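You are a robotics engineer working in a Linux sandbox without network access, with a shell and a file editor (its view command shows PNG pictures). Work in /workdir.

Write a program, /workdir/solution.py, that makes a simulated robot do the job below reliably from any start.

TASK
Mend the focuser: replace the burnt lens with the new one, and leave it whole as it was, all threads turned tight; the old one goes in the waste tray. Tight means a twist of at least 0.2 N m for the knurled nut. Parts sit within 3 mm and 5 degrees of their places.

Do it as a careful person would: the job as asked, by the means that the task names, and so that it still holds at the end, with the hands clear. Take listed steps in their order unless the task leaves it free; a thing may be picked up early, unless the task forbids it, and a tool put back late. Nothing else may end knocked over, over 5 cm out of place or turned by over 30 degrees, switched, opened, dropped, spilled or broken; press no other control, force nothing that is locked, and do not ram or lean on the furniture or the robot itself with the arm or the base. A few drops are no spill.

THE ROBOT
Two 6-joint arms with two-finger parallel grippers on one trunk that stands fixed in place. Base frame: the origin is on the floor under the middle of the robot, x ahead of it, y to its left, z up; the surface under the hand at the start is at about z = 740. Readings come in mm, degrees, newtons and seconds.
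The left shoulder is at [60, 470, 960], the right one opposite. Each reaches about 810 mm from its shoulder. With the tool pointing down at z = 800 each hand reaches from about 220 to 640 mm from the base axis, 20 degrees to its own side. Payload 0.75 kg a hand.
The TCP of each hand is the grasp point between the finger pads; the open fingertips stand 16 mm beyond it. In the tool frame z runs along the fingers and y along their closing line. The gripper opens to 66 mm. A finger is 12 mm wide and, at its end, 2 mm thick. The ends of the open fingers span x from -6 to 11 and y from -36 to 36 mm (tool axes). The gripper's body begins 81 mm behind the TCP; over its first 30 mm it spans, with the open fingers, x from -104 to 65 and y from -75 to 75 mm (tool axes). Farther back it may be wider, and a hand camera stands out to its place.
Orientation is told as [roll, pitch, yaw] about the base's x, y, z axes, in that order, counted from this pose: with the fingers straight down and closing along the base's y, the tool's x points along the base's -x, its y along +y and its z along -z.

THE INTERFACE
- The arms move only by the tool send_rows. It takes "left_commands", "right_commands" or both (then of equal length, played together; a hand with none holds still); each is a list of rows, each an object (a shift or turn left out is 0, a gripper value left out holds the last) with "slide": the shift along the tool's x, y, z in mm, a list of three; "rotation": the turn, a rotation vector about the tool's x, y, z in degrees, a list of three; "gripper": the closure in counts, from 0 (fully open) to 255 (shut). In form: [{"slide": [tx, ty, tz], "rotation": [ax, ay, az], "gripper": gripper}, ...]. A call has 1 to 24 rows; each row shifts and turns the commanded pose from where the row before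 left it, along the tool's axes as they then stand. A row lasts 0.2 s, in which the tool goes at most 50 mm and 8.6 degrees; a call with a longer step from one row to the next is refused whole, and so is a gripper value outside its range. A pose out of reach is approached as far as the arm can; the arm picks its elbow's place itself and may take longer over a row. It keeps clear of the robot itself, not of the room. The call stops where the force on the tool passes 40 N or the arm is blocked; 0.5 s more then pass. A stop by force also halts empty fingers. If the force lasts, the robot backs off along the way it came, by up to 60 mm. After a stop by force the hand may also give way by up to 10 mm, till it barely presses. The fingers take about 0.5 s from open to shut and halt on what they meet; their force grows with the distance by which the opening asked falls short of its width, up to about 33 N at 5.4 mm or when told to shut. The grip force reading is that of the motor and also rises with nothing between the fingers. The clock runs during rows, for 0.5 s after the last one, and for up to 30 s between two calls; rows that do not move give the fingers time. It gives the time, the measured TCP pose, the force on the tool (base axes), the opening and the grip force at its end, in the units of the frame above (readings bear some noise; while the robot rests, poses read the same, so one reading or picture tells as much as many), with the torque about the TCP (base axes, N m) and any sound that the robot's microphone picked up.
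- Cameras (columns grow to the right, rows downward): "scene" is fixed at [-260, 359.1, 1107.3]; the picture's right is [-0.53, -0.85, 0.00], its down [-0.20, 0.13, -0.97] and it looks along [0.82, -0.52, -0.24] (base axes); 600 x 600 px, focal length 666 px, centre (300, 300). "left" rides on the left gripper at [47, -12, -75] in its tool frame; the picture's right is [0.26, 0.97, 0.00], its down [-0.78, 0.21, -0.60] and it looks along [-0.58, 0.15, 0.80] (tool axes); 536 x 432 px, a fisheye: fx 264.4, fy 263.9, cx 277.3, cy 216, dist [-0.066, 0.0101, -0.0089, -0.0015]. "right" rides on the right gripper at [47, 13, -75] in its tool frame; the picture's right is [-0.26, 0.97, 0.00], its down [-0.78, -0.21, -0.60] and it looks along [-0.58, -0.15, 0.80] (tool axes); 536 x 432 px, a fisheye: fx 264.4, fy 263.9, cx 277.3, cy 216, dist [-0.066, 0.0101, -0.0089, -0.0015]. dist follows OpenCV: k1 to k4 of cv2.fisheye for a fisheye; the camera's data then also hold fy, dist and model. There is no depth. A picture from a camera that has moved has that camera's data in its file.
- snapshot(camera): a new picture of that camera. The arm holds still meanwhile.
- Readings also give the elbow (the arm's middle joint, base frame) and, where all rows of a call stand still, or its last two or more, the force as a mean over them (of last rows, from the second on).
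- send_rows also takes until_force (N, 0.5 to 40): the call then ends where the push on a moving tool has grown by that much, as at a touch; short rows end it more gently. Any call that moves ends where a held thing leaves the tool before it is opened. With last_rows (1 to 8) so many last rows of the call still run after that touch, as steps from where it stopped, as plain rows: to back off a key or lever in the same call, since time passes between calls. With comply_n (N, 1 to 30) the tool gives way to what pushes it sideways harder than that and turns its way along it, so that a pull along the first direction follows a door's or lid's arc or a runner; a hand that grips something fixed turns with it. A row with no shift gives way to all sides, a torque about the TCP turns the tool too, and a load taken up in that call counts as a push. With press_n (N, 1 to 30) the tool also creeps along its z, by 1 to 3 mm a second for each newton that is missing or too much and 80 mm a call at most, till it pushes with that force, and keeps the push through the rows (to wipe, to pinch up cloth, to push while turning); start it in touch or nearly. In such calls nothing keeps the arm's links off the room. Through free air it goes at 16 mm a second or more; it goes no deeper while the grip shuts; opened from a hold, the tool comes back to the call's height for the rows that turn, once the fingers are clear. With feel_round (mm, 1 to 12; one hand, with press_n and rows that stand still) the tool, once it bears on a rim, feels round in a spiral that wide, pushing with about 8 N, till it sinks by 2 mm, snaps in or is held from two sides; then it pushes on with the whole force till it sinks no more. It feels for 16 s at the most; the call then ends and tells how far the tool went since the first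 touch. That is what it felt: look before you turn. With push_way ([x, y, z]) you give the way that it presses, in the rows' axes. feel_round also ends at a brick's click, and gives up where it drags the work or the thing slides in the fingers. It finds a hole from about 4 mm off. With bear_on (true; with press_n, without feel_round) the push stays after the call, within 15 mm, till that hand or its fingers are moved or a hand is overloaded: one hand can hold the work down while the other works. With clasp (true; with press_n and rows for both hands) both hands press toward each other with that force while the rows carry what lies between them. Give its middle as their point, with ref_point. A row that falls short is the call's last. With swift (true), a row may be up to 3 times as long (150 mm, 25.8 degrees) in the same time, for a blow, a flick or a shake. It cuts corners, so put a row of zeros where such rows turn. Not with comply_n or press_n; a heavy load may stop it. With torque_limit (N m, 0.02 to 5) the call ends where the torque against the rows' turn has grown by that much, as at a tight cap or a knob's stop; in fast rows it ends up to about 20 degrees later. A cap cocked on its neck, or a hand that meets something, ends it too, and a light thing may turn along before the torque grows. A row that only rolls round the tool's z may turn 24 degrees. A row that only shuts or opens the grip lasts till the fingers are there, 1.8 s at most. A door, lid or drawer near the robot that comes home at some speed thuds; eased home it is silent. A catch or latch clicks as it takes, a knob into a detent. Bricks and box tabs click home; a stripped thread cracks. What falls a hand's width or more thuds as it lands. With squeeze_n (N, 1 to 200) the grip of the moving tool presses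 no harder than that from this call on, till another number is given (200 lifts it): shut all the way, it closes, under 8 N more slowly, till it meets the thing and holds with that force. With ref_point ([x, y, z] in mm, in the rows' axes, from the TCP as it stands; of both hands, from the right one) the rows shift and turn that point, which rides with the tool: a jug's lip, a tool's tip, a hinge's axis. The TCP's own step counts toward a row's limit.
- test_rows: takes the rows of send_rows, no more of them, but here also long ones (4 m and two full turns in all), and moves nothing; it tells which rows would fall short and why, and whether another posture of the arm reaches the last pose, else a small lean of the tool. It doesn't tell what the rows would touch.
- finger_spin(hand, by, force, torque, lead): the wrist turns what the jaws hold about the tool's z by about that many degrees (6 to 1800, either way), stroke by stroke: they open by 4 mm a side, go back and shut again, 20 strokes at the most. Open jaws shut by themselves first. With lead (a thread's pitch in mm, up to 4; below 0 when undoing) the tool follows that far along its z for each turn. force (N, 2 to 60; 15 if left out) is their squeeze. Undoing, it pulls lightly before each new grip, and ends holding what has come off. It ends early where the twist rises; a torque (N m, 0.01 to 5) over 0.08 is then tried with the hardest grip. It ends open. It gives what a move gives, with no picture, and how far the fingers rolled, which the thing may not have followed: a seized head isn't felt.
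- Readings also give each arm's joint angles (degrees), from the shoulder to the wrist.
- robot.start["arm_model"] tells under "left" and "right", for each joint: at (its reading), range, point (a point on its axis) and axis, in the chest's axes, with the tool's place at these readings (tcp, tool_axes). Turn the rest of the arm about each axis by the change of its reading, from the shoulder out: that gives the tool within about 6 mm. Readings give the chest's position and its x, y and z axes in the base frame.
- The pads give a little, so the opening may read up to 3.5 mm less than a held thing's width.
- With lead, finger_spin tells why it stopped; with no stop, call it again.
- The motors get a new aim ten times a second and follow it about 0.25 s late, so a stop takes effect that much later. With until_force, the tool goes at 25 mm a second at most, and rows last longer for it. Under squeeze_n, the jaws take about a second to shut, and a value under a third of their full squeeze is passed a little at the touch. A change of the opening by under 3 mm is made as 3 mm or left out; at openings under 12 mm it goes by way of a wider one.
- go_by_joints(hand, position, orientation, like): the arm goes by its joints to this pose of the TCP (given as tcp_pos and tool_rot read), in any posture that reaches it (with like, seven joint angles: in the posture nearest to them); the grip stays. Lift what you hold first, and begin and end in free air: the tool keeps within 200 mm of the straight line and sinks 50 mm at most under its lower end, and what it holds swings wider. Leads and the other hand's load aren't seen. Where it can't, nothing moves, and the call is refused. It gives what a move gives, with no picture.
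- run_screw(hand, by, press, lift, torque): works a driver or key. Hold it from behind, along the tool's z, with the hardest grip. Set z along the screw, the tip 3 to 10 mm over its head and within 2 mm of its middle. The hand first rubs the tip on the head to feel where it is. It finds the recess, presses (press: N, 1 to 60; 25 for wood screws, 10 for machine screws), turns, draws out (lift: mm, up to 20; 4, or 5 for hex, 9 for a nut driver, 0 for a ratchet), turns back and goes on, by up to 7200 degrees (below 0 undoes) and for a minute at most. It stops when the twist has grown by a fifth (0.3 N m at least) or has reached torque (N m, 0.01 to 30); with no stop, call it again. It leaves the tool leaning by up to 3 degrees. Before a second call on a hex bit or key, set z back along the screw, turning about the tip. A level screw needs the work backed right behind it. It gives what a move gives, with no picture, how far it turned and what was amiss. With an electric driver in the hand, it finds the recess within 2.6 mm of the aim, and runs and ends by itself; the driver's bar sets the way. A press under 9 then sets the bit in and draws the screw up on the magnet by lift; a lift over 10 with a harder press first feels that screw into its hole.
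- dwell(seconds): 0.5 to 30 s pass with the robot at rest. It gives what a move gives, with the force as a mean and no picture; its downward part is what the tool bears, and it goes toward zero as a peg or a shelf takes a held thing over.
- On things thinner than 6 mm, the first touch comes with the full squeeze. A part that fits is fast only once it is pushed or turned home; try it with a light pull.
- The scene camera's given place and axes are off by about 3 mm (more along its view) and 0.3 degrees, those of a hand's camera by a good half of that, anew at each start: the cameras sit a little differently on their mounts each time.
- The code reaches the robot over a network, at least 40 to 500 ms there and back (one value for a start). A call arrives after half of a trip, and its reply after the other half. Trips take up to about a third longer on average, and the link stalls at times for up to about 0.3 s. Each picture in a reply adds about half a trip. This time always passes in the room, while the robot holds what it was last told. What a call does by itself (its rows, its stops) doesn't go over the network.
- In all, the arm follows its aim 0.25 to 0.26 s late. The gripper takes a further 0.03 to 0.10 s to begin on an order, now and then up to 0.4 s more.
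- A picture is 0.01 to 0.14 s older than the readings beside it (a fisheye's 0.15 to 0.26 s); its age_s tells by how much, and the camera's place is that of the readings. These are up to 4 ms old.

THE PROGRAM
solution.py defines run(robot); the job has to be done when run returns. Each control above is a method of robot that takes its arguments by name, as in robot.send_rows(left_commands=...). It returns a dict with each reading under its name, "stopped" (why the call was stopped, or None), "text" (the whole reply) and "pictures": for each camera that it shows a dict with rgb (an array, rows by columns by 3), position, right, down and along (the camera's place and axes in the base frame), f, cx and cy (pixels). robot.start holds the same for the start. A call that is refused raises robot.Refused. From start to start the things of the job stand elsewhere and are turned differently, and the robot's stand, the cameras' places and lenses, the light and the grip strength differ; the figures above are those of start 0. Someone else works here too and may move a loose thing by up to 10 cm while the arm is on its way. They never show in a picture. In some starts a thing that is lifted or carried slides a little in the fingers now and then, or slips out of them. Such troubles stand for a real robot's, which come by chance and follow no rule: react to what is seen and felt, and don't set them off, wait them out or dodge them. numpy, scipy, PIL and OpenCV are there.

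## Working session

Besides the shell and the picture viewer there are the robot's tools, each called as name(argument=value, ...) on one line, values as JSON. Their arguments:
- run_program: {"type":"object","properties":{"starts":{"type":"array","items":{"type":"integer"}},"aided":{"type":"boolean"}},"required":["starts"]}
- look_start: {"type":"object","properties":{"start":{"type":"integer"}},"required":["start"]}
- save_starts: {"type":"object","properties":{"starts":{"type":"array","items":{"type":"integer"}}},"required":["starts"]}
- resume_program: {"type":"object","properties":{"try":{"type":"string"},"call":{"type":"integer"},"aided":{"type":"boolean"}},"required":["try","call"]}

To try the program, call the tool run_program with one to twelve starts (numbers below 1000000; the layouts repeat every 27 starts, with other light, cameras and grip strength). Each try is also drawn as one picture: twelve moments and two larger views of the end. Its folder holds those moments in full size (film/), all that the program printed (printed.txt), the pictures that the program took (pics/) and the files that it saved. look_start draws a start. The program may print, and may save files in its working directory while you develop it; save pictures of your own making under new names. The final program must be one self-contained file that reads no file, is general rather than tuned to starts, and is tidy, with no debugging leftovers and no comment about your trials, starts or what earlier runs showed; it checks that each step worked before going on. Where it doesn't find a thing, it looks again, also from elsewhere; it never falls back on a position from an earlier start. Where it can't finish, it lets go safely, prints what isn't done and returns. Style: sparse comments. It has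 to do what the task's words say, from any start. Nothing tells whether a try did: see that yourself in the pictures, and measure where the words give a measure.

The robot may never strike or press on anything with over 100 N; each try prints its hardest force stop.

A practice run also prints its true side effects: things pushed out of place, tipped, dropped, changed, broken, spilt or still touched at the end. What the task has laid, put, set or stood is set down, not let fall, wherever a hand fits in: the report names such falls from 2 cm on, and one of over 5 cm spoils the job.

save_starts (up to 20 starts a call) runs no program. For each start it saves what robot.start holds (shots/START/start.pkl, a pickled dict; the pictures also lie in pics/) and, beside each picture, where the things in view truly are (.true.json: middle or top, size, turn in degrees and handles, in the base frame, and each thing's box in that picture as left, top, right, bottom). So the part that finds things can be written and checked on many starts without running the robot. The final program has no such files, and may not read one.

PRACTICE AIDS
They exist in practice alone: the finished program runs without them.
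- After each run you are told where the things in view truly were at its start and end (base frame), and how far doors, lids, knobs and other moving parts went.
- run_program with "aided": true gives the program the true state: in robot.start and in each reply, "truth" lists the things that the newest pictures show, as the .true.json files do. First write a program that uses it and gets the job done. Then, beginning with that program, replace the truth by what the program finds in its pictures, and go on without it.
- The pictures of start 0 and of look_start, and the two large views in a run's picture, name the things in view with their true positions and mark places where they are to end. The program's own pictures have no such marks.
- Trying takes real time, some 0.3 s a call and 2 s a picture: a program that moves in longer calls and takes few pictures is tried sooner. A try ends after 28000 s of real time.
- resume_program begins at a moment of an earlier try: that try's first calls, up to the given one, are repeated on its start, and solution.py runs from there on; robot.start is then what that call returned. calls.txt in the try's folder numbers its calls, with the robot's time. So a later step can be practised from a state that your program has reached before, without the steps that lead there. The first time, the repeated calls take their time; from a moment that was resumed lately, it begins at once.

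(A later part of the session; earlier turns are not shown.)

```bash
cd /workdir; ls; wc -l dev/*.py tmp/exp.py; cat solution.py
```

```text
dev
old
pics
runs
shots
solution.py
start0
tmp
tools
   43 dev/dbg.py
  211 dev/hand.py
  745 dev/job.py
   31 dev/kin.py
   96 dev/models.py
   99 dev/seek.py
  192 dev/vis.py
   64 tmp/exp.py
 1481 total
import sys;sys.path[:0]=['/workdir/dev','/workdir/tmp']
from exp import *
V1=[30,-150,30,-150,30,-300,30,30,30]; V2=[30,150,300,300,30,30]
plan={n:(lambda r:wedge(r,V1,750)) for n in (0,5,15,16,21,25)}
plan.update({n:(lambda r:wedge(r,V2,750)) for n in (27,42)})
plan[23]=lambda r:lens_drops(r,[(70,),(0,75,135),(70,),(0,0,135),(60,10,135,40),(0,45,135)])
plan[22]=lambda r:nut_drops(r,[(42,),(42,60),(70,20),(0,45,135),(22,8,135),(46,0,118),(0,65,135)])
plan[4]=plan[26]=lambda r:shaky(r,.12)
def run(robot): dispatch(robot,plan)
```

```bash
cd /workdir; cat dev/job.py
```

```text
from seek import *
from collections import namedtuple
from scipy.optimize import least_squares

Grasp=namedtuple('Grasp','T opening width')
LEANS=(0,15,-15,28,-28,38)
def pinch(p,yaw=0,lean=0,tip=0,pad=3):
    """The tool with its fingertips at p, leaning about its closing line and tipped across it."""
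    return pose(p,rz(yaw)@DOWN@expm([np.radians(tip),0,0])@expm([0,-np.radians(lean),0]))@pose([-pad,0,-TIP])
def by_flats(leans=(0,)):
    return [Grasp(pinch([3*np.tan(np.radians(lean))*c,0,3+abs(lean)/20],90-90*c,lean),66,47.5) for lean in leans for c in (1,-1)]
def by_ring(leans=(15,25,35)):
    return [Grasp(pinch([0,0,12.3],side+turn,lean,pad=6.5),52,38.5) for lean in leans for turn in (0,20,-20,40,-40) for side in (90,-90)]
def by_tab(leans=(0,20,-20,38,-38)):
    return [Grasp(pinch([x,0,3+abs(lean)/20],yaw,lean),46,32.5) for lean in leans for x in (-47,47) for yaw in (0,180)]
def by_knurl(leans=(0,)):
    return [Grasp(pinch([0,0,5],yaw,lean,pad=0),44,23.3) for lean in leans for yaw in (0,60,-60,120,-120)]
def round_knurl():
    ways=product(((0,3),(24,4),(48,4),(70,4),(90,4),(138,0),(160,1),(180,1.5)),(1,-1),range(0,360,30))
    return [Grasp(pinch([0,0,9.5],yaw,lean*sign)@pose([0,0,deep]),40,23.3) for (lean,deep),sign,yaw in ways]
def any_grasp(name,W):
    """The grasps from above on a part, whichever way it lies."""
    if 'nut' in name: grasps=by_knurl((0,15,30)) if upright(W) else round_knurl()
    else:
        grasps=by_flats(LEANS+(42,-42))+by_tab()
        grasps+=[g._replace(T=g.T@pose(R=expm([tip,0,0])),opening=56) for g in by_flats(LEANS) for tip in (0,.15,-.15)]
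        grasps+=[g._replace(T=pose([0,0,15])@FLIP@g.T) for g in grasps]+(by_ring() if name!='white' else [])
    level_enough=.2 if 'nut' in name else .6
    return [g for g in grasps if (W@g.T)[2,2]<-.68 and abs((W@g.T)[2,1])<level_enough]
def grip_angle(held): return np.degrees(np.arctan2(-held[0,2],-held[2,2]))
def landing(name,held,spot):
    """Tool poses that set a part down on a spot, as far right way up as its lie in the fingers allows."""
    turn=grip_angle(held); sign=np.sign(turn); size=abs(turn); pivot=pose([3,0,11]); poses=[]
    if size>145: steps=[(size-180,180)]
    elif 'nut' in name: steps=[(min(size,42),size-min(size,42))]
    else:
        # A plate is stood on one end, and swivels in the fingers as it is laid flat.
        lean=35+(size-35)/3; steps=np.linspace((lean,size-lean),(30,0),8)
    for lean,tip in steps:
        G=pose(R=spot[:3,:3]@DOWN@ry(-sign*lean)); W=G@pivot@pose(R=ry(sign*(lean+tip)-turn))@inv(pivot)@held
        shift=sign*59*(1-np.cos(np.radians(tip)))*(len(steps)>1)
        poses.append(pose(app(spot,[shift,0,0])-np.r_[middle(W)[:2],lowest(name,W)])@G)
    return poses
def upright(W): return tilt(W)<5 and W[2,3]<TOP+8
def on_table(W): return pose([W[0,3],W[1,3],TOP],rz(yaw_of(W)))
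def facing(W,like): return W@pose(R=rz(180*round(wrap(yaw_of(like)-yaw_of(W))/180)))
def patch(hx,hy,step=12): return ring(np.array(list(product(np.linspace(-hx,hx,int(2*hx/step)+2),np.linspace(-hy,hy,int(2*hy/step)+2)))),0)
def cell(P): return tuple(np.clip(np.round((P[:,:2]-CELLS[0,0])/CELL),0,np.array(CELLS.shape[:2])-1).astype(int).T)
def base_block(W): return block(on_table(W),85,60,0,15)
def leeway(stand,lens): return clearance(app(on_table(lens),RIM),[base_block(stand)])
def tipped_up(W,way,rise):
    """The stand's pose when it is tipped on its feet toward a direction, till the far ones have risen by so much."""
    lever=(app(W,FEET)-W[:3,3])@way; pivot=pose(W[:3,3]+way*lever.max())
    return pivot@pose(R=expm(np.cross([0,0,1],way)*rise/np.ptp(lever)))@inv(pivot)@W
FEET=ring(box(72.1,47.1),0)
RIM=plate_model('lens')[0].P
TOUR=dict(left=((300,60,-35),(400,200,-15),(300,380,0)),right=((540,-360,0),(350,-360,0),(300,-100,30),(470,-120,20)))

class Bench:
    """What is known of the things on the table, and the looking that keeps it true."""
    def __init__(s,robot):
        s.robot=robot; s.right,s.left=Hand(robot,'right'),Hand(robot,'left')
        s.stack=['blue','green','burnt','red','white']; s.nuts={-1:0,1:0}; s.loose={}; s.views=[]
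        s.waits=[60,600,600,300,300,60,60,60]; s.tight=set(); s.lost=None; s.kept=[]; s.stand=s.tray=s.home=None; s.free=np.zeros(CELLS.shape[:2],bool)
    def stand_solids(s): return stand_model(s.stack,s.nuts)
    def things(s,*skip):
        out=[(part_model(name),W) for name,W in s.loose.items() if name not in skip]
        if 'stand' not in skip: out.append((s.stand_solids(),s.stand))
        if 'tray' not in skip and s.tray is not None: out.append((tray_model(),s.tray))
        return out
    def blocks(s,*skip):
        out=[b for name,W in s.loose.items() if name not in skip for b in part_blocks(name,W)]
        if 'stand' not in skip: out+=stack_blocks(s.stand,s.stack[-1],s.nuts)+[base_block(s.stand)]
        return out+tray_blocks(s.tray)+[block(pose([0,0,TOP]),2000,2000,0,-8)]
    def fits(s,h,G,width,skip=(),room=8,spare=4,rise=70):
        """The joint angles for a grasp that the hand can reach from above without touching anything."""
        if h.posture(raised(G,rise),spare) is not None and clearance(app(G,hull_points(h.side,width)),s.blocks(*skip))>room:
            return h.posture(G,spare)
    def choose(s,h,W,grasps,skip=(),**kw):
        found=[(tilt(g.T@pose(R=DOWN))*8+abs(q[5])+(g.width<40)*200,i) for i,g in enumerate(grasps) for q in [s.fits(h,W@g.T,g.opening,skip,**kw)] if q is not None]
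        return grasps[min(found)[1]] if found else None
    def within(s,h,T,most=592):
        """Draws a pose toward the shoulder until the arm reaches it."""
        d=app(T,[0,0,-200])-h.shoulder; r=np.hypot(*d[:2])
        drawn=[pose(np.r_[d[:2]/r*(np.clip(r,215+less,np.sqrt((most-less)**2-d[2]**2))-r),0])@T for less in (0,10,25,50)]
        return next((D for D in drawn if h.posture(D) is not None),drawn[0])
    def ahead(s,h,W): return heading(W[:3,3]-h.shoulder)
    def reach(s,h,P): return np.linalg.norm((P-h.shoulder)[...,:2],axis=-1)
    def travel(s,h,T,high=TOP+165):
        other=s.left if h is s.right else s.right
        if gap(T,other.pose)<330: s.park(other)
        here=h.pose
        if h.holds and abs(grip_angle(h.held))>43: high+=45
        if gap(T,here)>25 or angle(T[:3,:3]@here[:3,:3].T)>25:
            if here[2,3]<high-5: h.move(s.within(h,raised(here,high-here[2,3])),still=0)
            if T[2,3]<high-5: h.move(s.within(h,raised(T,high-T[2,3])),step=40,still=0)
        h.move(T,step=25 if T[2,3]<high else 40,still=2)
    def park(s,h):
        T=tool_at([310,np.sign(h.shoulder[1])*400,TOP+300],0)
        if gap(T,h.pose)>40:
            h.move(s.within(h,raised(h.pose,max(0,TOP+200-h.pose[2,3]))),still=0); h.move(T,step=45)
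    def overlook(s,h,W,height=230,turn=0,back=0,aside=0):
        """A picture from above a place."""
        ahead=s.ahead(h,W); p=W[:3,3]-back*rz(ahead)[:,0]; p[2]=TOP+height
        s.travel(h,s.within(h,tool_at(p,ahead+turn)@pose([-20,aside*np.sign(h.shoulder[1]),0])))
        return h.look()
    def tour(s,h):
        for x,y,yaw in TOUR[h.side]:
            s.travel(h,s.within(h,tool_at([x,y,TOP+310],yaw)))
            yield h.look()
    def check_mount(s,h,v):
        M,share=fit_mount(v,h.side,h.width,h.mount)
        if share>.3: h.mount=M
        v.T=h.pose@h.mount; v.blind=[(fingers(h.width),inv(h.mount))]
    def seek(s,views,solids,places,sig,hidden=(),sure=1.6,name='',**kw):
        """The best pose of a thing in any of the views, with a score of up to 2."""
        best=0,None
        for v in views:
            v.T=v.hand.true(v.raw)@v.hand.mount; sight=Sight(v,hidden)
            for like,W in sight.search(solids,places,**kw):
                if like<.45: break
                for span in (8,0): W,score=locate(v,solids,W,sig,span,hidden=hidden,name=name)
                like,share=sight.likeness(solids,W); score=(score+like[0])*min(1,share[0]/kw.get('least',.55))
                if score>best[0]: best=score,W
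            if best[0]>sure: break
        note('seek',name,round(best[0],2),best[1] is not None and (best[1][:3,3],round(yaw_of(best[1])),round(tilt(best[1]))))  #dbg
        return best

    def survey(s):
        left=list(s.tour(s.left)); s.views=list(s.tour(s.right))
        s.find_stand(s.views[::-1]+left); s.calibrate(); s.home=on_table(s.stand)
        s.find_tray(left+s.views)
        s.find_part(s.right,'lens',s.views)
        s.loose['lens']=facing(s.loose['lens'],s.stand)
        s.chart(s.views)
        s.mark(s.stand,110,85); s.mark(s.loose['lens'],75,40); s.mark(s.tray,105,70)
    def chart(s,views):
        for v in views:
            v.T=v.hand.true(v.raw)@v.hand.mount
            s.free|=Sight(v).bare(np.dstack([CELLS,np.full(CELLS.shape[:2],TOP)]))[1]
    def mark(s,W,hx,hy): s.free[cell(app(W,patch(hx,hy,3)))]=True
    def looks(s,h,W=None):
        """Pictures from over a place and round it, then of the whole table."""
        if W is not None:
            for turn,back in ((0,0),(-70,70),(70,70),(0,-90)):
                s.views.append(s.overlook(h,W,250,turn,back)); yield s.views[-1]
        yield from s.tour(h)
    def find_stand(s,views=()):
        for source in (views,s.looks(s.right,s.stand)):
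            score,W=s.seek(source,s.stand_solids(),area(240,720,-500,300,8),[15,15,15,.1,.1,.15],core=30,count=2,name='stand')
            if score>1.15: s.stand=W if s.stand is None else facing(W,s.stand); return
        raise Trouble('the stand cannot be found')
    def find_tray(s,views=()):
        for source in (views,s.looks(s.left,s.tray)):
            score,W=s.seek(source,tray_model(),area(260,740,-250,480,10),[20,20,10,.06,.06,.2],s.things('tray','burnt'),core=15,count=2,name='tray')
            if score>1.2: s.tray=on_table(W); return
        raise Trouble('the waste tray cannot be found')
    def spy(s,name,views):
        """Searches the views for a loose part. Tells whether it was found."""
        nut='nut' in name; last=s.loose.get(name); places=area(220,760,-560,420,4 if nut else 5)
        if last is not None and not upright(last): return False
        if last is not None: places=places[np.linalg.norm(places-last[:2,3],axis=1)<260]
        score,W=s.seek(views,part_model(name),places,[10,10,3,.03,.03,1e-4 if nut else .15],s.things(name),1.55,core=12,turns=[0] if nut else range(0,180,15),name=name)
        if score<1.25: W=s.trace_lens() if name=='lens' else None
        if W is not None: s.loose[name]=level(W if last is None else facing(W,last))
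        return W is not None
    def find_part(s,h,name,views=()):
        if not (views and s.spy(name,views) or s.spy(name,s.looks(h,s.loose.get(name,s.stand)))): s.hunt(h,name)
    def strays(s,name,views):
        """Clouds of points near a part's last place that have its colour in the views, the likeliest first."""
        P=CELLS[s.free]; P=P[np.linalg.norm(P-s.loose.get(name,s.stand)[:2,3],axis=1)<300]
        P=np.vstack([ring(P[:len(P)//100*100],TOP+z) for z in range(7,135,6)])
        votes=np.array([stray(v,name,s.things(name),P) for v in views]); P=P[(votes.sum(0)>1)&(votes.min(0)>=0)]
        for _ in range(2):
            if len(P)<4: return
            size=18 if 'nut' in name else 65; some=P[::len(P)//600+1]
            mid=some[(np.linalg.norm(some[:,None]-some,axis=2)<size*.6).sum(1).argmax()]
            for _ in range(3): near=np.linalg.norm(P-mid,axis=1)<size; mid=P[near].mean(0)
            yield P[near]
            P=P[~near]
    def rate(s,name,W,views):
        """Fits a part freely in the last view, and scores that pose in all of them."""
        solids,others=part_model(name),s.things(name); spin=1e-4 if 'nut' in name else .2
        for span in (10,0): W,_=locate(views[-1],solids,W,[8,8,8,.25,.25,spin],span,others,name='hunt')
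        floor=min((0,13),key=lambda z:abs(lowest(name,W)-TOP-z)); over=lowest(name,W)-TOP-floor
        lies=slope(W)<10 and abs(over)<8
        if lies:
            W=level(W); ray=W[:3,3]-views[-1].T[:3,3]; W=pose(ray*(TOP+floor-lowest(name,W))/ray[2])@W
        scores=[locate(v,solids,W,[1.5,1.5,.5,.02,.02,spin/10],0,others,name='hunt')[1] for v in views]
        return (np.mean(scores)+scores[-1])/2+.06*lies-.03*max(0,-over-3)*(not lies),W
    def hunt(s,h,name):
        """Finds a part that may lie any way up, and on anything."""
        views=[]
        for v in s.looks(h,s.loose.get(name,s.stand)):
            views.append(v)
            for cloud in s.strays(name,views) if len(views)>2 else ():
                useful=sorted(views,key=lambda v:-gap(v.T,pose(cloud.mean(0))))[-3:]
                found=sorted((s.rate(name,W,useful) for W in postures(name,cloud)),key=lambda f:-f[0])[:5]
                note('hunt',name,len(cloud),cloud.mean(0),[(round(f,2),I(W[:3,3]),round(tilt(W))) for f,W in found])  #dbg
                if found[0][0]<.35: continue
                W=found[0][1]; high=clearance(middle(W)[None],stack_blocks(on_table(s.stand)))<130
                useful.append(s.overlook(h,W,max(W[2,3]-TOP+70,165 if high else 95),back=20))
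                score,W=max((s.rate(name,W@side,useful) for _,W in found for side in (np.eye(4),other_side(name))),key=lambda f:f[0])
                note('hunted',name,round(score,2),middle(W),round(tilt(W)),round(yaw_of(W)),truth_of(name))  #dbg
                if score>.5: s.loose[name]=W; return
        raise Trouble('the %s cannot be found'%title(name))
    def trace_lens(s):
        """Finds the new lens by as much of its dark outline as shows round the stand's base."""
        g=np.arange(-250,251,2.); F=on_table(s.stand); P=app(F,np.stack(np.meshgrid(g,g,[9.]),-1)[:,:,0]); others=s.things('lens')
        views=[v for v in s.views if gap(v.T,F)<220]
        if not views: return None
        I=np.array([Sight(v,others).at(P) for v in views]); seen=I[...,3]>.9
        dark,golden=(I[...,0]<105)&(np.abs(I[...,1])<30),(I[...,2]>60)&(I[...,1]<.8*I[...,2])
        votes=(np.where(dark|golden,1.,-1.)*seen).sum(0)/np.maximum(seen.sum(0),1); found=[]
        near=(np.abs(g)<190)&(np.abs(g)[:,None]<165)
        for turn in range(0,180,3):
            body=cv2.fillPoly(np.zeros((79,79),np.uint8),[np.round((OUT@rz(turn)[:2,:2].T/2+39)*16).astype(np.int32)],1,shift=4)
            margin=cv2.dilate(body,np.ones((15,15)))-cv2.dilate(body,np.ones((7,7)))
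            score=(cv2.filter2D(votes,-1,body*1.)-2*cv2.filter2D(np.maximum(votes,0),-1,margin*1.))*near
            i,j=np.unravel_index(score.argmax(),score.shape); found.append((score[i,j],F@pose([g[j],g[i],0],rz(turn))))
        score,W=max(found,key=lambda f:f[0])
        edges=max(locate(v,plate_model('lens'),W,[6,6,4,.1,.1,.1],8,others,name='trace')[1] for v in views)
        note('trace',round(score),round(edges,2),(inv(F)@W)[:2,3],round(wrap(yaw_of(W)-yaw_of(F),180)),'tilt',round(tilt(s.stand),1),rel())  #dbg
        return W if score>110 and edges>.5 else None
    def calibrate(s):
        """Views of the stand from several sides tell how the right hand truly lies against its readings."""
< truncated lines 227-487 >
        goal=s.working_place()
        if goal is None: s.bring('lens',lambda W:gap(W,s.stand)>260); goal=s.working_place()
        if goal is None: raise Trouble('there is no room to draw the stand within reach')
        s.slide_stand(goal,14); s.calibrate()
    def ways_off(s,resting):
        """Slides that take the base off the lens, with their costs. A foot that crosses the lens would drag it."""
        F=on_table(s.stand); L=on_table(s.loose['lens'])
        for d in (F[:3,:3]@rz(turn)[:,0] for turn in range(0,360,10)):
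            far=next(far for far in range(10,400,5) if leeway(pose(d*far)@F,L)>24)
            rubs=sum(clearance(app(F,FEET)+d*u,part_blocks('lens',L))<12 for u in range(0,far,5))
            yield far+resting*rubs*(5+10*abs(d@F[:3,0])),d*far
    def plan_off(s,resting):
        """Where the slide off the lens begins, the slide, the stand's pose at its start, and the grip for it."""
        F=on_table(s.stand); h=s.right; moves=[(0,0)] if resting else product(range(-120,121,30),repeat=2)
        berth=h.shoulder+(s.home[:3,3]-h.shoulder)*min(1,465/s.reach(h,s.home[:3,3]))
        def cost(way):
            move,(length,shift)=way
            return length+.15*np.hypot(*move)+.4*gap(pose([*move,0]+shift)@F,pose(berth))
        for move,(_,shift) in sorted(product(moves,s.ways_off(resting)),key=cost):
            start=pose([*move,0])@F; d=unit(shift)
            if not all(s.way_is_clear(W,'lens') for W in (start,pose(shift)@start)[not any(move):]): continue
            tipped=tipped_up(start,d,24*resting); found=s.holds_for(h,start,pose(shift+20*d)@tipped)
            if found: return start,shift,tipped,found[1]
        raise Trouble('there is no room to draw the stand off the new lens')
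    def draw_off(s,wait):
        """Holds the stand while a wedged lens works loose, then slides it off, tipped up if it rests on the lens."""
        h=s.right; resting=tilt(s.stand)>3.8; start,shift,tipped,g=s.plan_off(resting); F=on_table(s.stand)
        pinned=clearance(app(F,FEET),part_blocks('lens',on_table(s.loose['lens'])))<8
        note('draw off',(start-F)[:2,3],shift,shift@F[:3,:3],'resting',resting,'pinned',pinned)  #dbg
        s.hold_stand(h,g); held=inv(h.pose)@s.stand
        if resting:
            if wait>60: h.bide(wait)
            h.haul(pose(unit(shift)*8)@tipped@inv(held),step=3,lift=10)
            note('tipped',h.force,h.width,rel())  #dbg
            h.haul(pose(shift)@tipped@inv(held),lift=10)
            note('hauled',h.force,h.width,rel())  #dbg
            h.move(on_table(h.pose@held)@inv(held),step=4,free=False)
        else:
            h.haul(start@inv(F)@h.pose); h.relax()
            note('moved',h.force,h.width,rel())  #dbg
            if pinned: h.bide(wait)
            h.haul(pose(shift)@h.pose)
        note('hauled',h.force,h.width,rel())  #dbg
        s.release_stand(h,on_table(h.pose@held))
    def pry(s,seconds):
        """Leans the stand toward the wedged lens, so that its weight levers the lens loose."""
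        h=s.right; F=on_table(s.stand); way=F[:3,1]*np.sign((inv(F)@s.loose['lens'])[1,3]); tipped=tipped_up(F,way,16)
        found=s.holds_for(h,tipped,pose(way*seconds/10)@tipped)
        if not found: return
        s.hold_stand(h,found[1]); held=inv(h.pose)@s.stand
        for t in range(0,seconds,30):
            h.haul(pose(way*t/10)@tipped@inv(held),step=3,near=2); h.bide(30)
        h.give_way(); s.release_stand(h,on_table(h.pose@held))
    def review(s):
        """Finds the stand, which may lean, and the lens beside it, both in one picture."""
        h=s.right
        for turn,back in ((0,10),(-80,30),(80,30),(0,70)):
            v=s.overlook(h,s.loose['lens'],190,turn,back); s.views=[v]
            W,score=locate(v,s.stand_solids(),s.stand,[30,30,15,.1,.1,.15],40,top=2,name='stand')
            if score>.6:
                s.stand=W
                if s.spy('lens',[v]): s.chart([v]); return
        s.find_stand(); s.calibrate(); s.find_part(h,'lens',s.views)
    def free_lens(s):
        if leeway(s.stand,s.loose['lens'])>-2 and tilt(s.stand)<2: return
        while s.waits:
            s.mark(s.loose['lens'],75,40); wait=s.waits.pop(0)
            if wait<0: s.pry(-wait)
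            else: s.draw_off(wait)
            s.review()
            print(len(s.waits),I((inv(on_table(s.stand))@s.loose['lens'])[:2,3]),round(tilt(s.stand),1),rel(),LAST['d']['clock'])  #dbg
            if leeway(s.stand,s.loose['lens'])>4 and tilt(s.stand)<2:
                s.calibrate(); s.find_part(s.right,'lens',s.views[::-1]); return
        raise Hopeless('the new lens is wedged in the base of the stand and does not come free')
    def prepare(s):
        s.free_lens(); s.draw_stand_near()
        relay=next(filter(s.tray_plan,s.spots('burnt')),None)
        if relay is not None: s.kept=[('burnt',relay)]
        if s.choose(s.right,s.loose['lens'],by_flats(),('lens',)) is None: s.bring('lens')

    def nut_pose(s,x,rise): return s.stand@pose([46*x,0,100+rise])
    def over_nut(s,h,x,roll):
        yaw=s.ahead(h,s.nut_pose(x,0))-roll
        return pinch([46*x,0,145],yaw-yaw_of(s.stand),pad=0)
    def take_nut(s,h,x):
        """Sees how high the nut stands and shuts the fingers on it, with the wrist's axis through it."""
        v=h.look()
        if not s.see_stand(v): raise Trouble('the stand is lost from sight')
        N,score=locate(v,nut_model(hole=s.nuts[x]>2),s.nut_pose(x,s.nuts[x]),[.4,.4,1.5,1e-4,1e-4,1e-4],name='nut')
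        s.nuts[x]=float(np.clip((inv(s.stand)@N)[2,3]-100,0,9))
        G=pinch(app(N,[0,0,max(5,8.5-s.nuts[x])]),tool_yaw(h.pose),pad=0); h.settle(G,.45,1.5,.7)
        e=h.error(G)[0]  #dbg
        h.grip(0)
        note('  take',e,h.width,'rise',round(s.nuts[x],1),round(score,2),[t[0][2] for t in truth('nut')],quiet=True)  #dbg
        return abs(h.width-23.2)<2.5
    def regrip(s,h,x,roll):
        for _ in range(3):
            h.grip(34); h.roll(roll,last=[{},{}],torque_limit=.15)
            if s.take_nut(h,x): return
        raise Trouble('a nut could not be gripped')
    def reach_nut(s,h,x,roll):
        h.grip(36); s.visit_stand(h,s.over_nut(h,x,roll))
        h.move(pinch(app(s.nut_pose(x,s.nuts[x]),[0,0,12]),tool_yaw(h.pose),pad=0),step=10)
    def room_for(s,name,wanted=None):
        W=s.spot(name,wanted) if wanted else None
        if W is None: W=s.spot(name)
        if W is None and s.kept: s.kept=[]; W=s.spot(name)
        if W is None: raise Trouble('there is no room on the table for the '+title(name))
        return W
    def undo_nut(s,x):
        if x not in s.nuts: return
        h=s.right; name='nut %d'%x; spot=s.room_for(name); s.reach_nut(h,x,160); turned=s.nuts[x]*288
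        for stroke in range(16):
            s.regrip(h,x,160); seen=s.nuts[x]; start=h.roll_angle()
            h.roll(-160); turned+=start-h.roll_angle(); s.nuts[x]=min(7.6,seen+1.1)
            if turned<2400 or seen<5.5: continue
            P=h.pose; h.held=inv(P)@s.nut_pose(x,7.5); h.move(raised(P,14),step=4,free=False)
            note('nut lift',stroke,h.pose[:3,3]-P[:3,3],h.force,h.width)  #dbg
            if h.pose[2,3]-P[2,3]>7 and h.width>20:
                del s.nuts[x]; h.holds=name; h.move(raised(P,35))
                return s.lay(h,spot)
            h.grip(34); h.move(P,step=4)
        raise Trouble('a nut does not come off')
    def slip_on(s,h,seat,depth):
        """Brings the held part's holes over the posts and lowers it till the posts are depth deep in them."""
        solids=part_model(h.holds); seat=seat.copy(); seat[2,3]=POST
        s.travel(h,raised(s.stand@seat@inv(h.held),25))
        s.in_hand(h,h.look()); h.move(raised(s.stand@seat@inv(h.held),8),step=6,still=2)
        for dx,dy in [(0,0)]*3+[(1.2*np.cos(a),1.2*np.sin(a)) for a in np.arange(9)*2.4]:
            v=h.look(); s.in_hand(h,v)
            s.see_stand(v,0,(1,1,.5,.002,.002,.008),[(solids,h.pose@h.held)])
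            G=pose([dx,dy,0])@s.stand@seat@inv(h.held); h.settle(raised(G,4),.4,2,.5)
            e=h.error(G)  #dbg
            h.lower(raised(G,-depth-2),2.5,2.,.3); sunk=h.error(G)[0][2]
            note('slip on',h.holds,*e,'sunk',round(sunk,1),h.error(G)[0][:2],h.force,h.held[:3,3])  #dbg
            if sunk>depth-2.5: return
            h.move(raised(G,7),step=4,still=2)
        raise Trouble('the %s does not go onto the posts'%title(h.holds))
    def do_nut(s,x):
        h=s.right; name='nut %d'%x
        if x in s.tight: return
        if x in s.nuts: s.reach_nut(h,x,-160)
        else:
            h.grip(36); over=s.over_nut(h,x,-160); s.visit_stand(h,over)
            s.fetch(name,by_knurl())
            s.slip_on(h,pose([46*x,0,0],rz(yaw_of(over@h.held))),6)
            s.nuts[x]=7.5; h.holds=None; h.roll(160); s.nuts[x]=7.
        needed=.325
        for stroke in range(18):
            s.regrip(h,x,-160); seen=s.nuts[x]; start=h.roll_angle()
            d=h.roll(160,rate=23.5 if seen>2 else 14,torque_limit=.2); turned=h.roll_angle()-start
            s.nuts[x]=max(0,seen-turned/288); note('  turned',round(turned),h.torque,quiet=not d['stopped'])  #dbg
            if s.nuts[x]<1.5 and (d['stopped'] or seen<.3):
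                if s.tighten(h)>needed: break
                needed=max(needed-.015,.28)
        else: raise Trouble('a nut does not turn tight')
        h.grip(36); h.move(raised(h.pose,40)); s.nuts[x]=0; s.tight.add(x)
    def tighten(s,h):
        """Turns on in small steps. Gives the highest twist read, of which about 0.06 N m is the wrist's own friction."""
        twist=[0]
        while len(twist)<16 and h.roll_angle()<165 and np.mean(twist[-2:])<.34:
            h.send([dict(rotation=[0,0,3]),{},{}]); twist.append(h.torque[2])
        note('tighten',np.array(twist),round(h.roll_angle()))  #dbg
        return np.convolve(twist,[.5,.5]).max()

    def plate_grasp(s,kind):
        g=s.choose(s.right,s.stand@pose([0,0,SEAT[kind]]),by_flats(),('stand',),spare=0)
        if g is None: raise Trouble('the stand is out of reach')
        return g.T
    def take_off(s,kind,wanted=None):
        if kind not in s.stack: return
        h=s.right; spot=s.room_for(kind,wanted); seat=pose([0,0,SEAT[kind]]); g=s.plate_grasp(kind)
        for _ in range(3):
            h.grip(66); s.visit_stand(h,pose([0,0,135])@g)
            h.move(raised(s.stand@seat@g,8),step=12,still=2); s.see_stand(h.look())
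            G=s.stand@seat@g; h.settle(G,.5,1.5,.6)
            if abs(h.grip(0)-47.5)<3: break
        else: raise Trouble('the %s could not be gripped'%title(kind))
        P=h.pose; h.holds,h.held=kind,inv(P)@s.stand@seat; s.stack.remove(kind)
        for z in np.arange(14,POST-SEAT[kind]+22,14):
            h.move(raised(P,z),step=5,still=0)
            note('  lift',h.pose[:3,3]-P[:3,3],h.force,quiet=True)  #dbg
        if h.pose[2,3]-P[2,3]<POST-SEAT[kind]+3: raise Trouble('the %s sticks on the posts'%title(kind))
        s.lay(h,spot)
    def put_on(s,kind):
        if kind in s.stack: return
        h=s.right; seat=pose([0,0,SEAT[kind]]); g=s.plate_grasp(kind)
        h.grip(66); s.visit_stand(h,pose([0,0,150])@g); s.visit_stand(h,pose([0,0,120])@g)
        s.fetch(kind,by_flats(),[Grasp(g,66,47.5)])
        seat=seat@pose(R=rz(180*round(yaw_of(g@h.held)/180)))
        s.slip_on(h,seat,9); G=s.stand@seat@inv(h.held)
        for sway in (3,4,5,6,7,8,4,6,8,10):
            G[:2,3]=h.pose[:2,3]; h.lower(raised(G,-8),3,2.5,.15)
            note('seated',kind,sway,*h.error(G),h.force)  #dbg
            if h.error(G)[0][2]>-3.5: break
            h.rock(sway)
        else: raise Trouble('the %s does not slide down to its seat'%title(kind))
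        h.relax(); h.grip(62); s.stack.append(kind); h.move(pose([0,0,135-SEAT[kind]])@G,step=12)

    def mend(s):
        if not s.free.any(): s.survey()
        if 'burnt' in s.stack:
            if len(s.nuts)==2: s.prepare()
            for x in (-1,1): s.undo_nut(x)
            s.take_off('white'); s.take_off('red'); s.take_off('burnt',s.tray_plan)
        for kind in ('lens','red','white'): s.put_on(kind)
        for x in (-1,1): s.do_nut(x)
        s.discard()
        s.slide_stand(s.home,15)
        s.park(s.right); s.park(s.left)
    def let_go(s):
        """After a setback: sets down what is still held and lifts the hands clear."""
        for h in (s.right,s.left):
            if h.holds and h.width<8:
                s.lost=h,h.holds; s.loose[h.holds]=on_table(h.pose@h.held); h.holds=None
            if not h.holds: h.grip(max(h.width+12,36))
            if h.pose[2,3]<TOP+160: h.move(s.within(h,raised(h.pose,TOP+165-h.pose[2,3])),step=10)
            if h.holds: s.lay(h,None)
    def reclaim(s,h,name):
        """Finds a part that has slipped, and lays it on the table unless it fell where it belongs."""
        h.grip(66); W=s.loose[name]
        if name=='burnt' and gap(W,s.tray)<150 and s.in_tray(h): del s.loose[name]; return
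        s.hunt(h,name)
        if name in SEAT and gap(s.loose[name],s.stand)<4 and tilt(s.loose[name])<5 and abs(s.loose[name][2,3]-TOP-SEAT[name])<4:
            if abs(wrap(yaw_of(s.loose[name])-yaw_of(s.stand),180))<5: s.stack.append(name); del s.loose[name]; return
        for _ in range(6):
            W=s.loose[name]
            if upright(W) or name=='burnt' and (len(s.tight)==2 or slope(W)<5 and W[2,3]<TOP+21): return
            s.bring(name)
        raise Trouble('the %s could not be laid right way up'%title(name))
    def recover(s):
        s.let_go()
        if s.lost: s.reclaim(*s.lost); s.lost=None
    def undone(s):
        steps={'the burnt lens is not taken out':'burnt' in s.stack,'the burnt lens is not in the waste tray':'burnt' in s.stack or 'burnt' in s.loose or 'burnt' in (s.right.holds,s.left.holds)}
        steps.update({'the %s is not on the posts'%title(kind):kind not in s.stack for kind in ('lens','red','white')})
        steps['the nuts are not both tight']=len(s.tight)<2 and ('burnt' not in s.stack or s.nuts!={-1:0,1:0})
        steps['the stand is not back in its place']=s.home is not None and gap(s.stand,s.home)>30
        return [step for step,left in steps.items() if left]
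    def give_up(s):
        """Leaves things as safely and tidily as it can."""
        steps=[s.let_go]
        if s.home is not None and len(s.nuts)==2: steps.append(lambda:s.slide_stand(s.home,15))
        for step in steps+[s.let_go,lambda:s.park(s.right),lambda:s.park(s.left)]:
            try: step()
            except (Trouble,s.robot.Refused) as error: print('While tidying up:',error)

def run(robot):
    job=Job(robot); patience=8; trouble=None
    while patience>0:
        try:
            if trouble: job.recover()
            job.mend(); print('The focuser is mended.')
            return
        except (Trouble,robot.Refused) as error:
            trouble=error; patience-={Dropped:1,Hopeless:8}.get(type(error),2); print('Setback:',error)
            note('TROUBLE',error)  #dbg
    job.give_up(); print('Not done:','; '.join(job.undone() or [str(trouble)]))
```

```bash
cd /workdir; sed -n 226,365p dev/job.py
```

```text
        """Views of the stand from several sides tell how the right hand truly lies against its readings."""
        h=s.right; S=s.stand_solids(); seen=[]; h.grip(66)
        def model(x):
            pivot=pose([0,0,TIP]); M=pivot@pose(R=expm([x[3],x[4],0]))@inv(pivot)@h.mount
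            return [pose(raw[:3,3]+[0,0,x[5]],expm(x[:3])@raw[:3,:3])@M@T for raw,T in seen],M,pose(x[6:9],expm([x[9],x[10],0])@rz(x[11]))
        def residual(x,firm):
            Ws,M,W=model(x); D=[pose([0,0,-60])@inv(W)@V@pose([0,0,60]) for V in Ws]
            return np.concatenate([np.r_[d[:3,3]/.7,logm(d[:3,:3])/.003] for d in D]+[x[3:5]/.005,x[:3]/.05,x[5:6]/3,firm*np.r_[x[8]-TOP,x[9:11]*300]])
        for attempt in range(3):
            seen.clear()
            for turn,back,z in ((0,20,260),(-115,40,185),(0,60,175),(115,40,185)):
                v=s.overlook(h,s.stand,z+15*attempt,turn*(1-.1*attempt),back); s.views.append(v)
                if not turn: s.check_mount(h,v)
                W,score=locate(v,S,s.stand,[30,30,30,.2,.2,.2],40,top=2,name='stand')
                if score<.7: W,score=locate(v,S,W,[30,30,30,.2,.2,.2],16,name='stand')
                if score>.55: seen.append((h.raw,inv(v.T)@W)); s.stand=W
            if len(seen)<3: s.find_stand(); continue
            for firm in (0,10):
                r=least_squares(residual,np.r_[np.zeros(6),s.stand[:3,3],0,0,yaw_of(s.stand)],x_scale=[.01]*5+[1]*4+[.01,.01,1],args=(firm,)); x=r.x
                if np.hypot(*x[9:11])>.025: break
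            note('calibrated',np.degrees(x[:5]),x[5:9],np.degrees(x[9:11]),round(x[11],1),round(r.cost,1))  #dbg
            if r.cost<60 and angle(expm(x[:3]))<10:
                h.dR,h.dp=expm(x[:3]),np.array([0,0,x[5]]); _,h.mount,s.stand=model(x); h.aligned=True
                return
        raise Trouble('the views of the stand do not agree')
    def align(s,h):
        """Corrects the left hand's readings by a view of the stand."""
        S=s.stand_solids(); h.grip(66)
        for lean,height in ((20,200),(30,230),(10,260)):
            T=s.within(h,pinch(app(s.stand,[0,0,height]),s.ahead(h,s.stand),lean)@pose([40,0,0]),580); s.travel(h,T)
            v=h.look(); s.check_mount(h,v); seen=s.stand
            for span in (40,10): seen,score=locate(v,S,seen,[30,30,20,.06,.06,.06],span,top=3,name='align')
            if score>.55 and angle(seen[:3,:3].T@s.stand[:3,:3])<12:
                P=s.stand@inv(seen)@h.pose; h.dR=P[:3,:3]@h.raw[:3,:3].T; h.dp=P[:3,3]-h.raw[:3,3]; h.aligned=True
                note('aligned',round(score,2),h.dp,np.degrees(logm(h.dR)))  #dbg
                return
        raise Trouble('the left hand does not see the stand')
    def see_stand(s,v,span=12,sig=(4,4,.7,.004,.004,.05),hidden=()):
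        W,score=locate(v,s.stand_solids(),s.stand if tilt(s.stand)>1.5 else level(s.stand),sig,span,hidden=hidden,name='stand')
        if score>.35: s.stand=W
        return score>.35
    def visit_stand(s,h,T):
        """Goes to a pose over the stand, given in the stand's axes, and finds the stand anew from there."""
        for _ in range(3):
            s.travel(h,s.within(h,s.stand@T)); v=h.look()
            if s.see_stand(v,20,(10,10,1.5,.006,.006,.1)): return
            s.find_stand(); s.stand=on_table(s.stand)
        raise Trouble('the stand is lost from sight')
    def see_part(s,h,name,span):
        W=s.loose[name]; v=h.look(); turn=1e-4 if 'nut' in name else span/100; solids=part_model(name)
        others,hidden=((),s.things(name)) if upright(W) else (s.things(name),()); rise,tip=(2.5,.01) if slope(W)<5 else (span,.08)
        W,score=locate(v,solids,settled(W),[span,span,rise,tip,tip,turn],span,others,2,hidden,name=name)
        like=Sight(v,hidden).likeness(solids,W)[0][0] if hidden else 1
        note('    like',round(like,2))  #dbg
        if score>.45 and like>.5: s.loose[name]=settled(W)
        return score>.45 and like>.5
    def see_tray(s,h):
        for _ in range(2):
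            v=s.overlook(h,s.tray,220,aside=110*bool(h.holds)); W=s.tray
            for span in (40,10): W,score=locate(v,tray_model(),on_table(W),[span,span,4,.02,.02,.1],span,top=2,hidden=s.things('tray','burnt'),name='tray')
            if score>.55: s.tray=on_table(W); return v
            s.find_tray([v])
        return v
    def in_hand(s,h,v):
        W,score=locate(v,part_model(h.holds),h.pose@h.held,[4,2,3,.03,.1,.03] if 'nut' not in h.holds else [3,1,2,.02,.05,1e-4],12,top=2,name='held')
        if score>.4: h.held=inv(h.pose)@W
    def spots(s,name):
        """Free places on the table for a part within easy reach of the right hand, the nearest to the stand first."""
        h=s.right; nut='nut' in name; blocks=s.blocks(name)[:-1]+[block(W,60,30,10,16) for other,W in s.kept if other!=name]; body=patch(22,35) if nut else patch(64,44)
        low=cv2.distanceTransform(s.free.astype(np.uint8),cv2.DIST_L2,3)*CELL
        high=cv2.distanceTransform((s.free|(CELLS[...,0]<270)&(np.abs(CELLS[...,1])<400)).astype(np.uint8),cv2.DIST_L2,3)*CELL
        P=ring(area(255,600,-480,120,15),TOP); r=s.reach(h,P); P,r=P[(r>260)&(r<562)],r[(r>260)&(r<562)]
        for p in P[np.argsort(np.linalg.norm(P-s.stand[:3,3],axis=1)+.6*np.maximum(0,r-480))]:
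            for turn in (0,) if nut else (0,30,-30,60,-60,90):
                W=pose(p,rz(s.ahead(h,pose(p))+turn)); G=W@by_flats()[0].T; B=app(W,body)
                if low[cell(B)].min()>4 and clearance(B,blocks)>6 and high[cell(app(G,hull_points('right',66)))].min()>12 and s.fits(h,G,66,(name,),7.9,8) is not None and clearance(app(G,hull_points('right',66)),stack_blocks(s.stand))>20: yield W
    def spot(s,name,wanted=lambda W:True):
        """A place for a part that a fresh look shows to be bare."""
        for _ in range(6):
            W=next(filter(wanted,s.spots(name)),None)
            if W is None: return None
            P=app(W,patch(26,26,4) if 'nut' in name else patch(62,36,4))
            seen,bare=Sight(s.overlook(s.right,W,190),s.things()).bare(P[:,None]); taken=(seen&~bare).ravel()
            note('spot',name,W[:2,3],round(yaw_of(W)),'seen',round(seen.mean(),2),'taken',round(taken.mean(),2))  #dbg
            if taken.mean()<.04: return W
            s.free[cell(P[taken])]=False

class Job(Bench):
    def lie_of(s,h,name):
        """A part's pose. A nut has no front, so its axes are turned to suit the hand."""
        W=s.loose[name]
        if 'nut' in name:
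            z=W[:3,2]; y=np.cross([0,0,1],z) if slope(W)>5 else rz(s.ahead(h,W))[:,1]
            s.loose[name]=pose(W[:3,3],ortho(np.array([np.cross(unit(y),z),unit(y),z]).T))
        return s.loose[name]
    def pick(s,h,name,grasps):
        """Takes up a loose part. Tells whether one of the grasps fitted."""
        nut='nut' in name
        for _ in range(6):
            W=s.lie_of(h,name); g=s.choose(h,W,grasps,(name,),room=2,spare=0)
            if g is None: return False
            h.grip(g.opening); s.travel(h,raised(W@g.T,65))
            if not s.see_part(h,name,30): s.find_part(h,name); continue
            if gap(W,s.loose[name])>20 or angle(W[:3,:3].T@s.loose[name][:3,:3])>15: continue
            h.move(raised(s.loose[name]@g.T,22),step=12,still=2)
            if not s.see_part(h,name,10): s.find_part(h,name); continue
            G=s.loose[name]@g.T; h.move(raised(G,9),step=6); h.settle(raised(G,8),.7 if nut else 1.2,3,1)
            shallow=35<g.width<40
            if h.lower(raised(G,-6*shallow),2 if shallow else 3) and shallow: h.relax()
            if nut: h.settle(pose(np.r_[G[:2,3],h.pose[2,3]],G[:3,:3]),1.2,4,1.5,2)
            if h.error(G)[0][2]>-5 and abs(h.grip(0)-g.width)<3.5:
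                note('picked',name,h.error(G)[0],h.width)  #dbg
                h.holds,h.held=name,inv(h.pose)@s.loose.pop(name)
                h.move(raised(h.pose,30),step=8,still=2); s.in_hand(h,h.look())
                return True
            note('missed',name,h.error(G)[0],h.width)  #dbg
            h.grip(g.opening); h.move(raised(h.pose,40))
        raise Trouble('the %s could not be picked up'%title(name))
    def put(s,h,W):
        """Sets the held part down, unless it meets something on the way. Tells whether it did."""
        name=h.holds; s.travel(h,s.within(h,raised(W@inv(h.held),45),600)); s.in_hand(h,h.look())
        G=W@inv(h.held); h.move(raised(G,12),step=8); h.lower(raised(G,-12))
        if h.error(G)[0][2]<-4: h.lower(raised(G,-12),short=4)
        note('put',name,h.error(G)[0],h.force)  #dbg
        if h.error(G)[0][2]<-9:
            h.move(raised(G,60),step=12); return False
        s.loose[name]=level(raised(h.pose@h.held,h.error(G)[0][2])); h.relax(); h.grip(h.width+12); h.move(raised(h.pose,45),step=12)
        return True
    def lay(s,h,W):
        """Sets the held part down at a spot, or at another one if that is taken."""
        name=h.holds
        for _ in range(3):
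            if W is not None:
                if 'nut' in name: W=pose(W[:3,3],rz(yaw_of(W)+yaw_of(h.pose@h.held)-tool_yaw(h.pose)))
                ways=[(abs(q[5]),side) for side in (0,180) for q in [s.fits(h,W@pose(R=rz(side))@inv(h.held),62,(name,),3,0,45)] if q is not None]
                if ways and s.put(h,W@pose(R=rz(min(ways)[1]))): return
                s.free[cell(app(W,patch(20,20,3)))]=False
            W=next(s.spots(name),None)
        raise Trouble('the %s could not be set down'%title(name))
    def usable(s,h,name,W,grasps):
```

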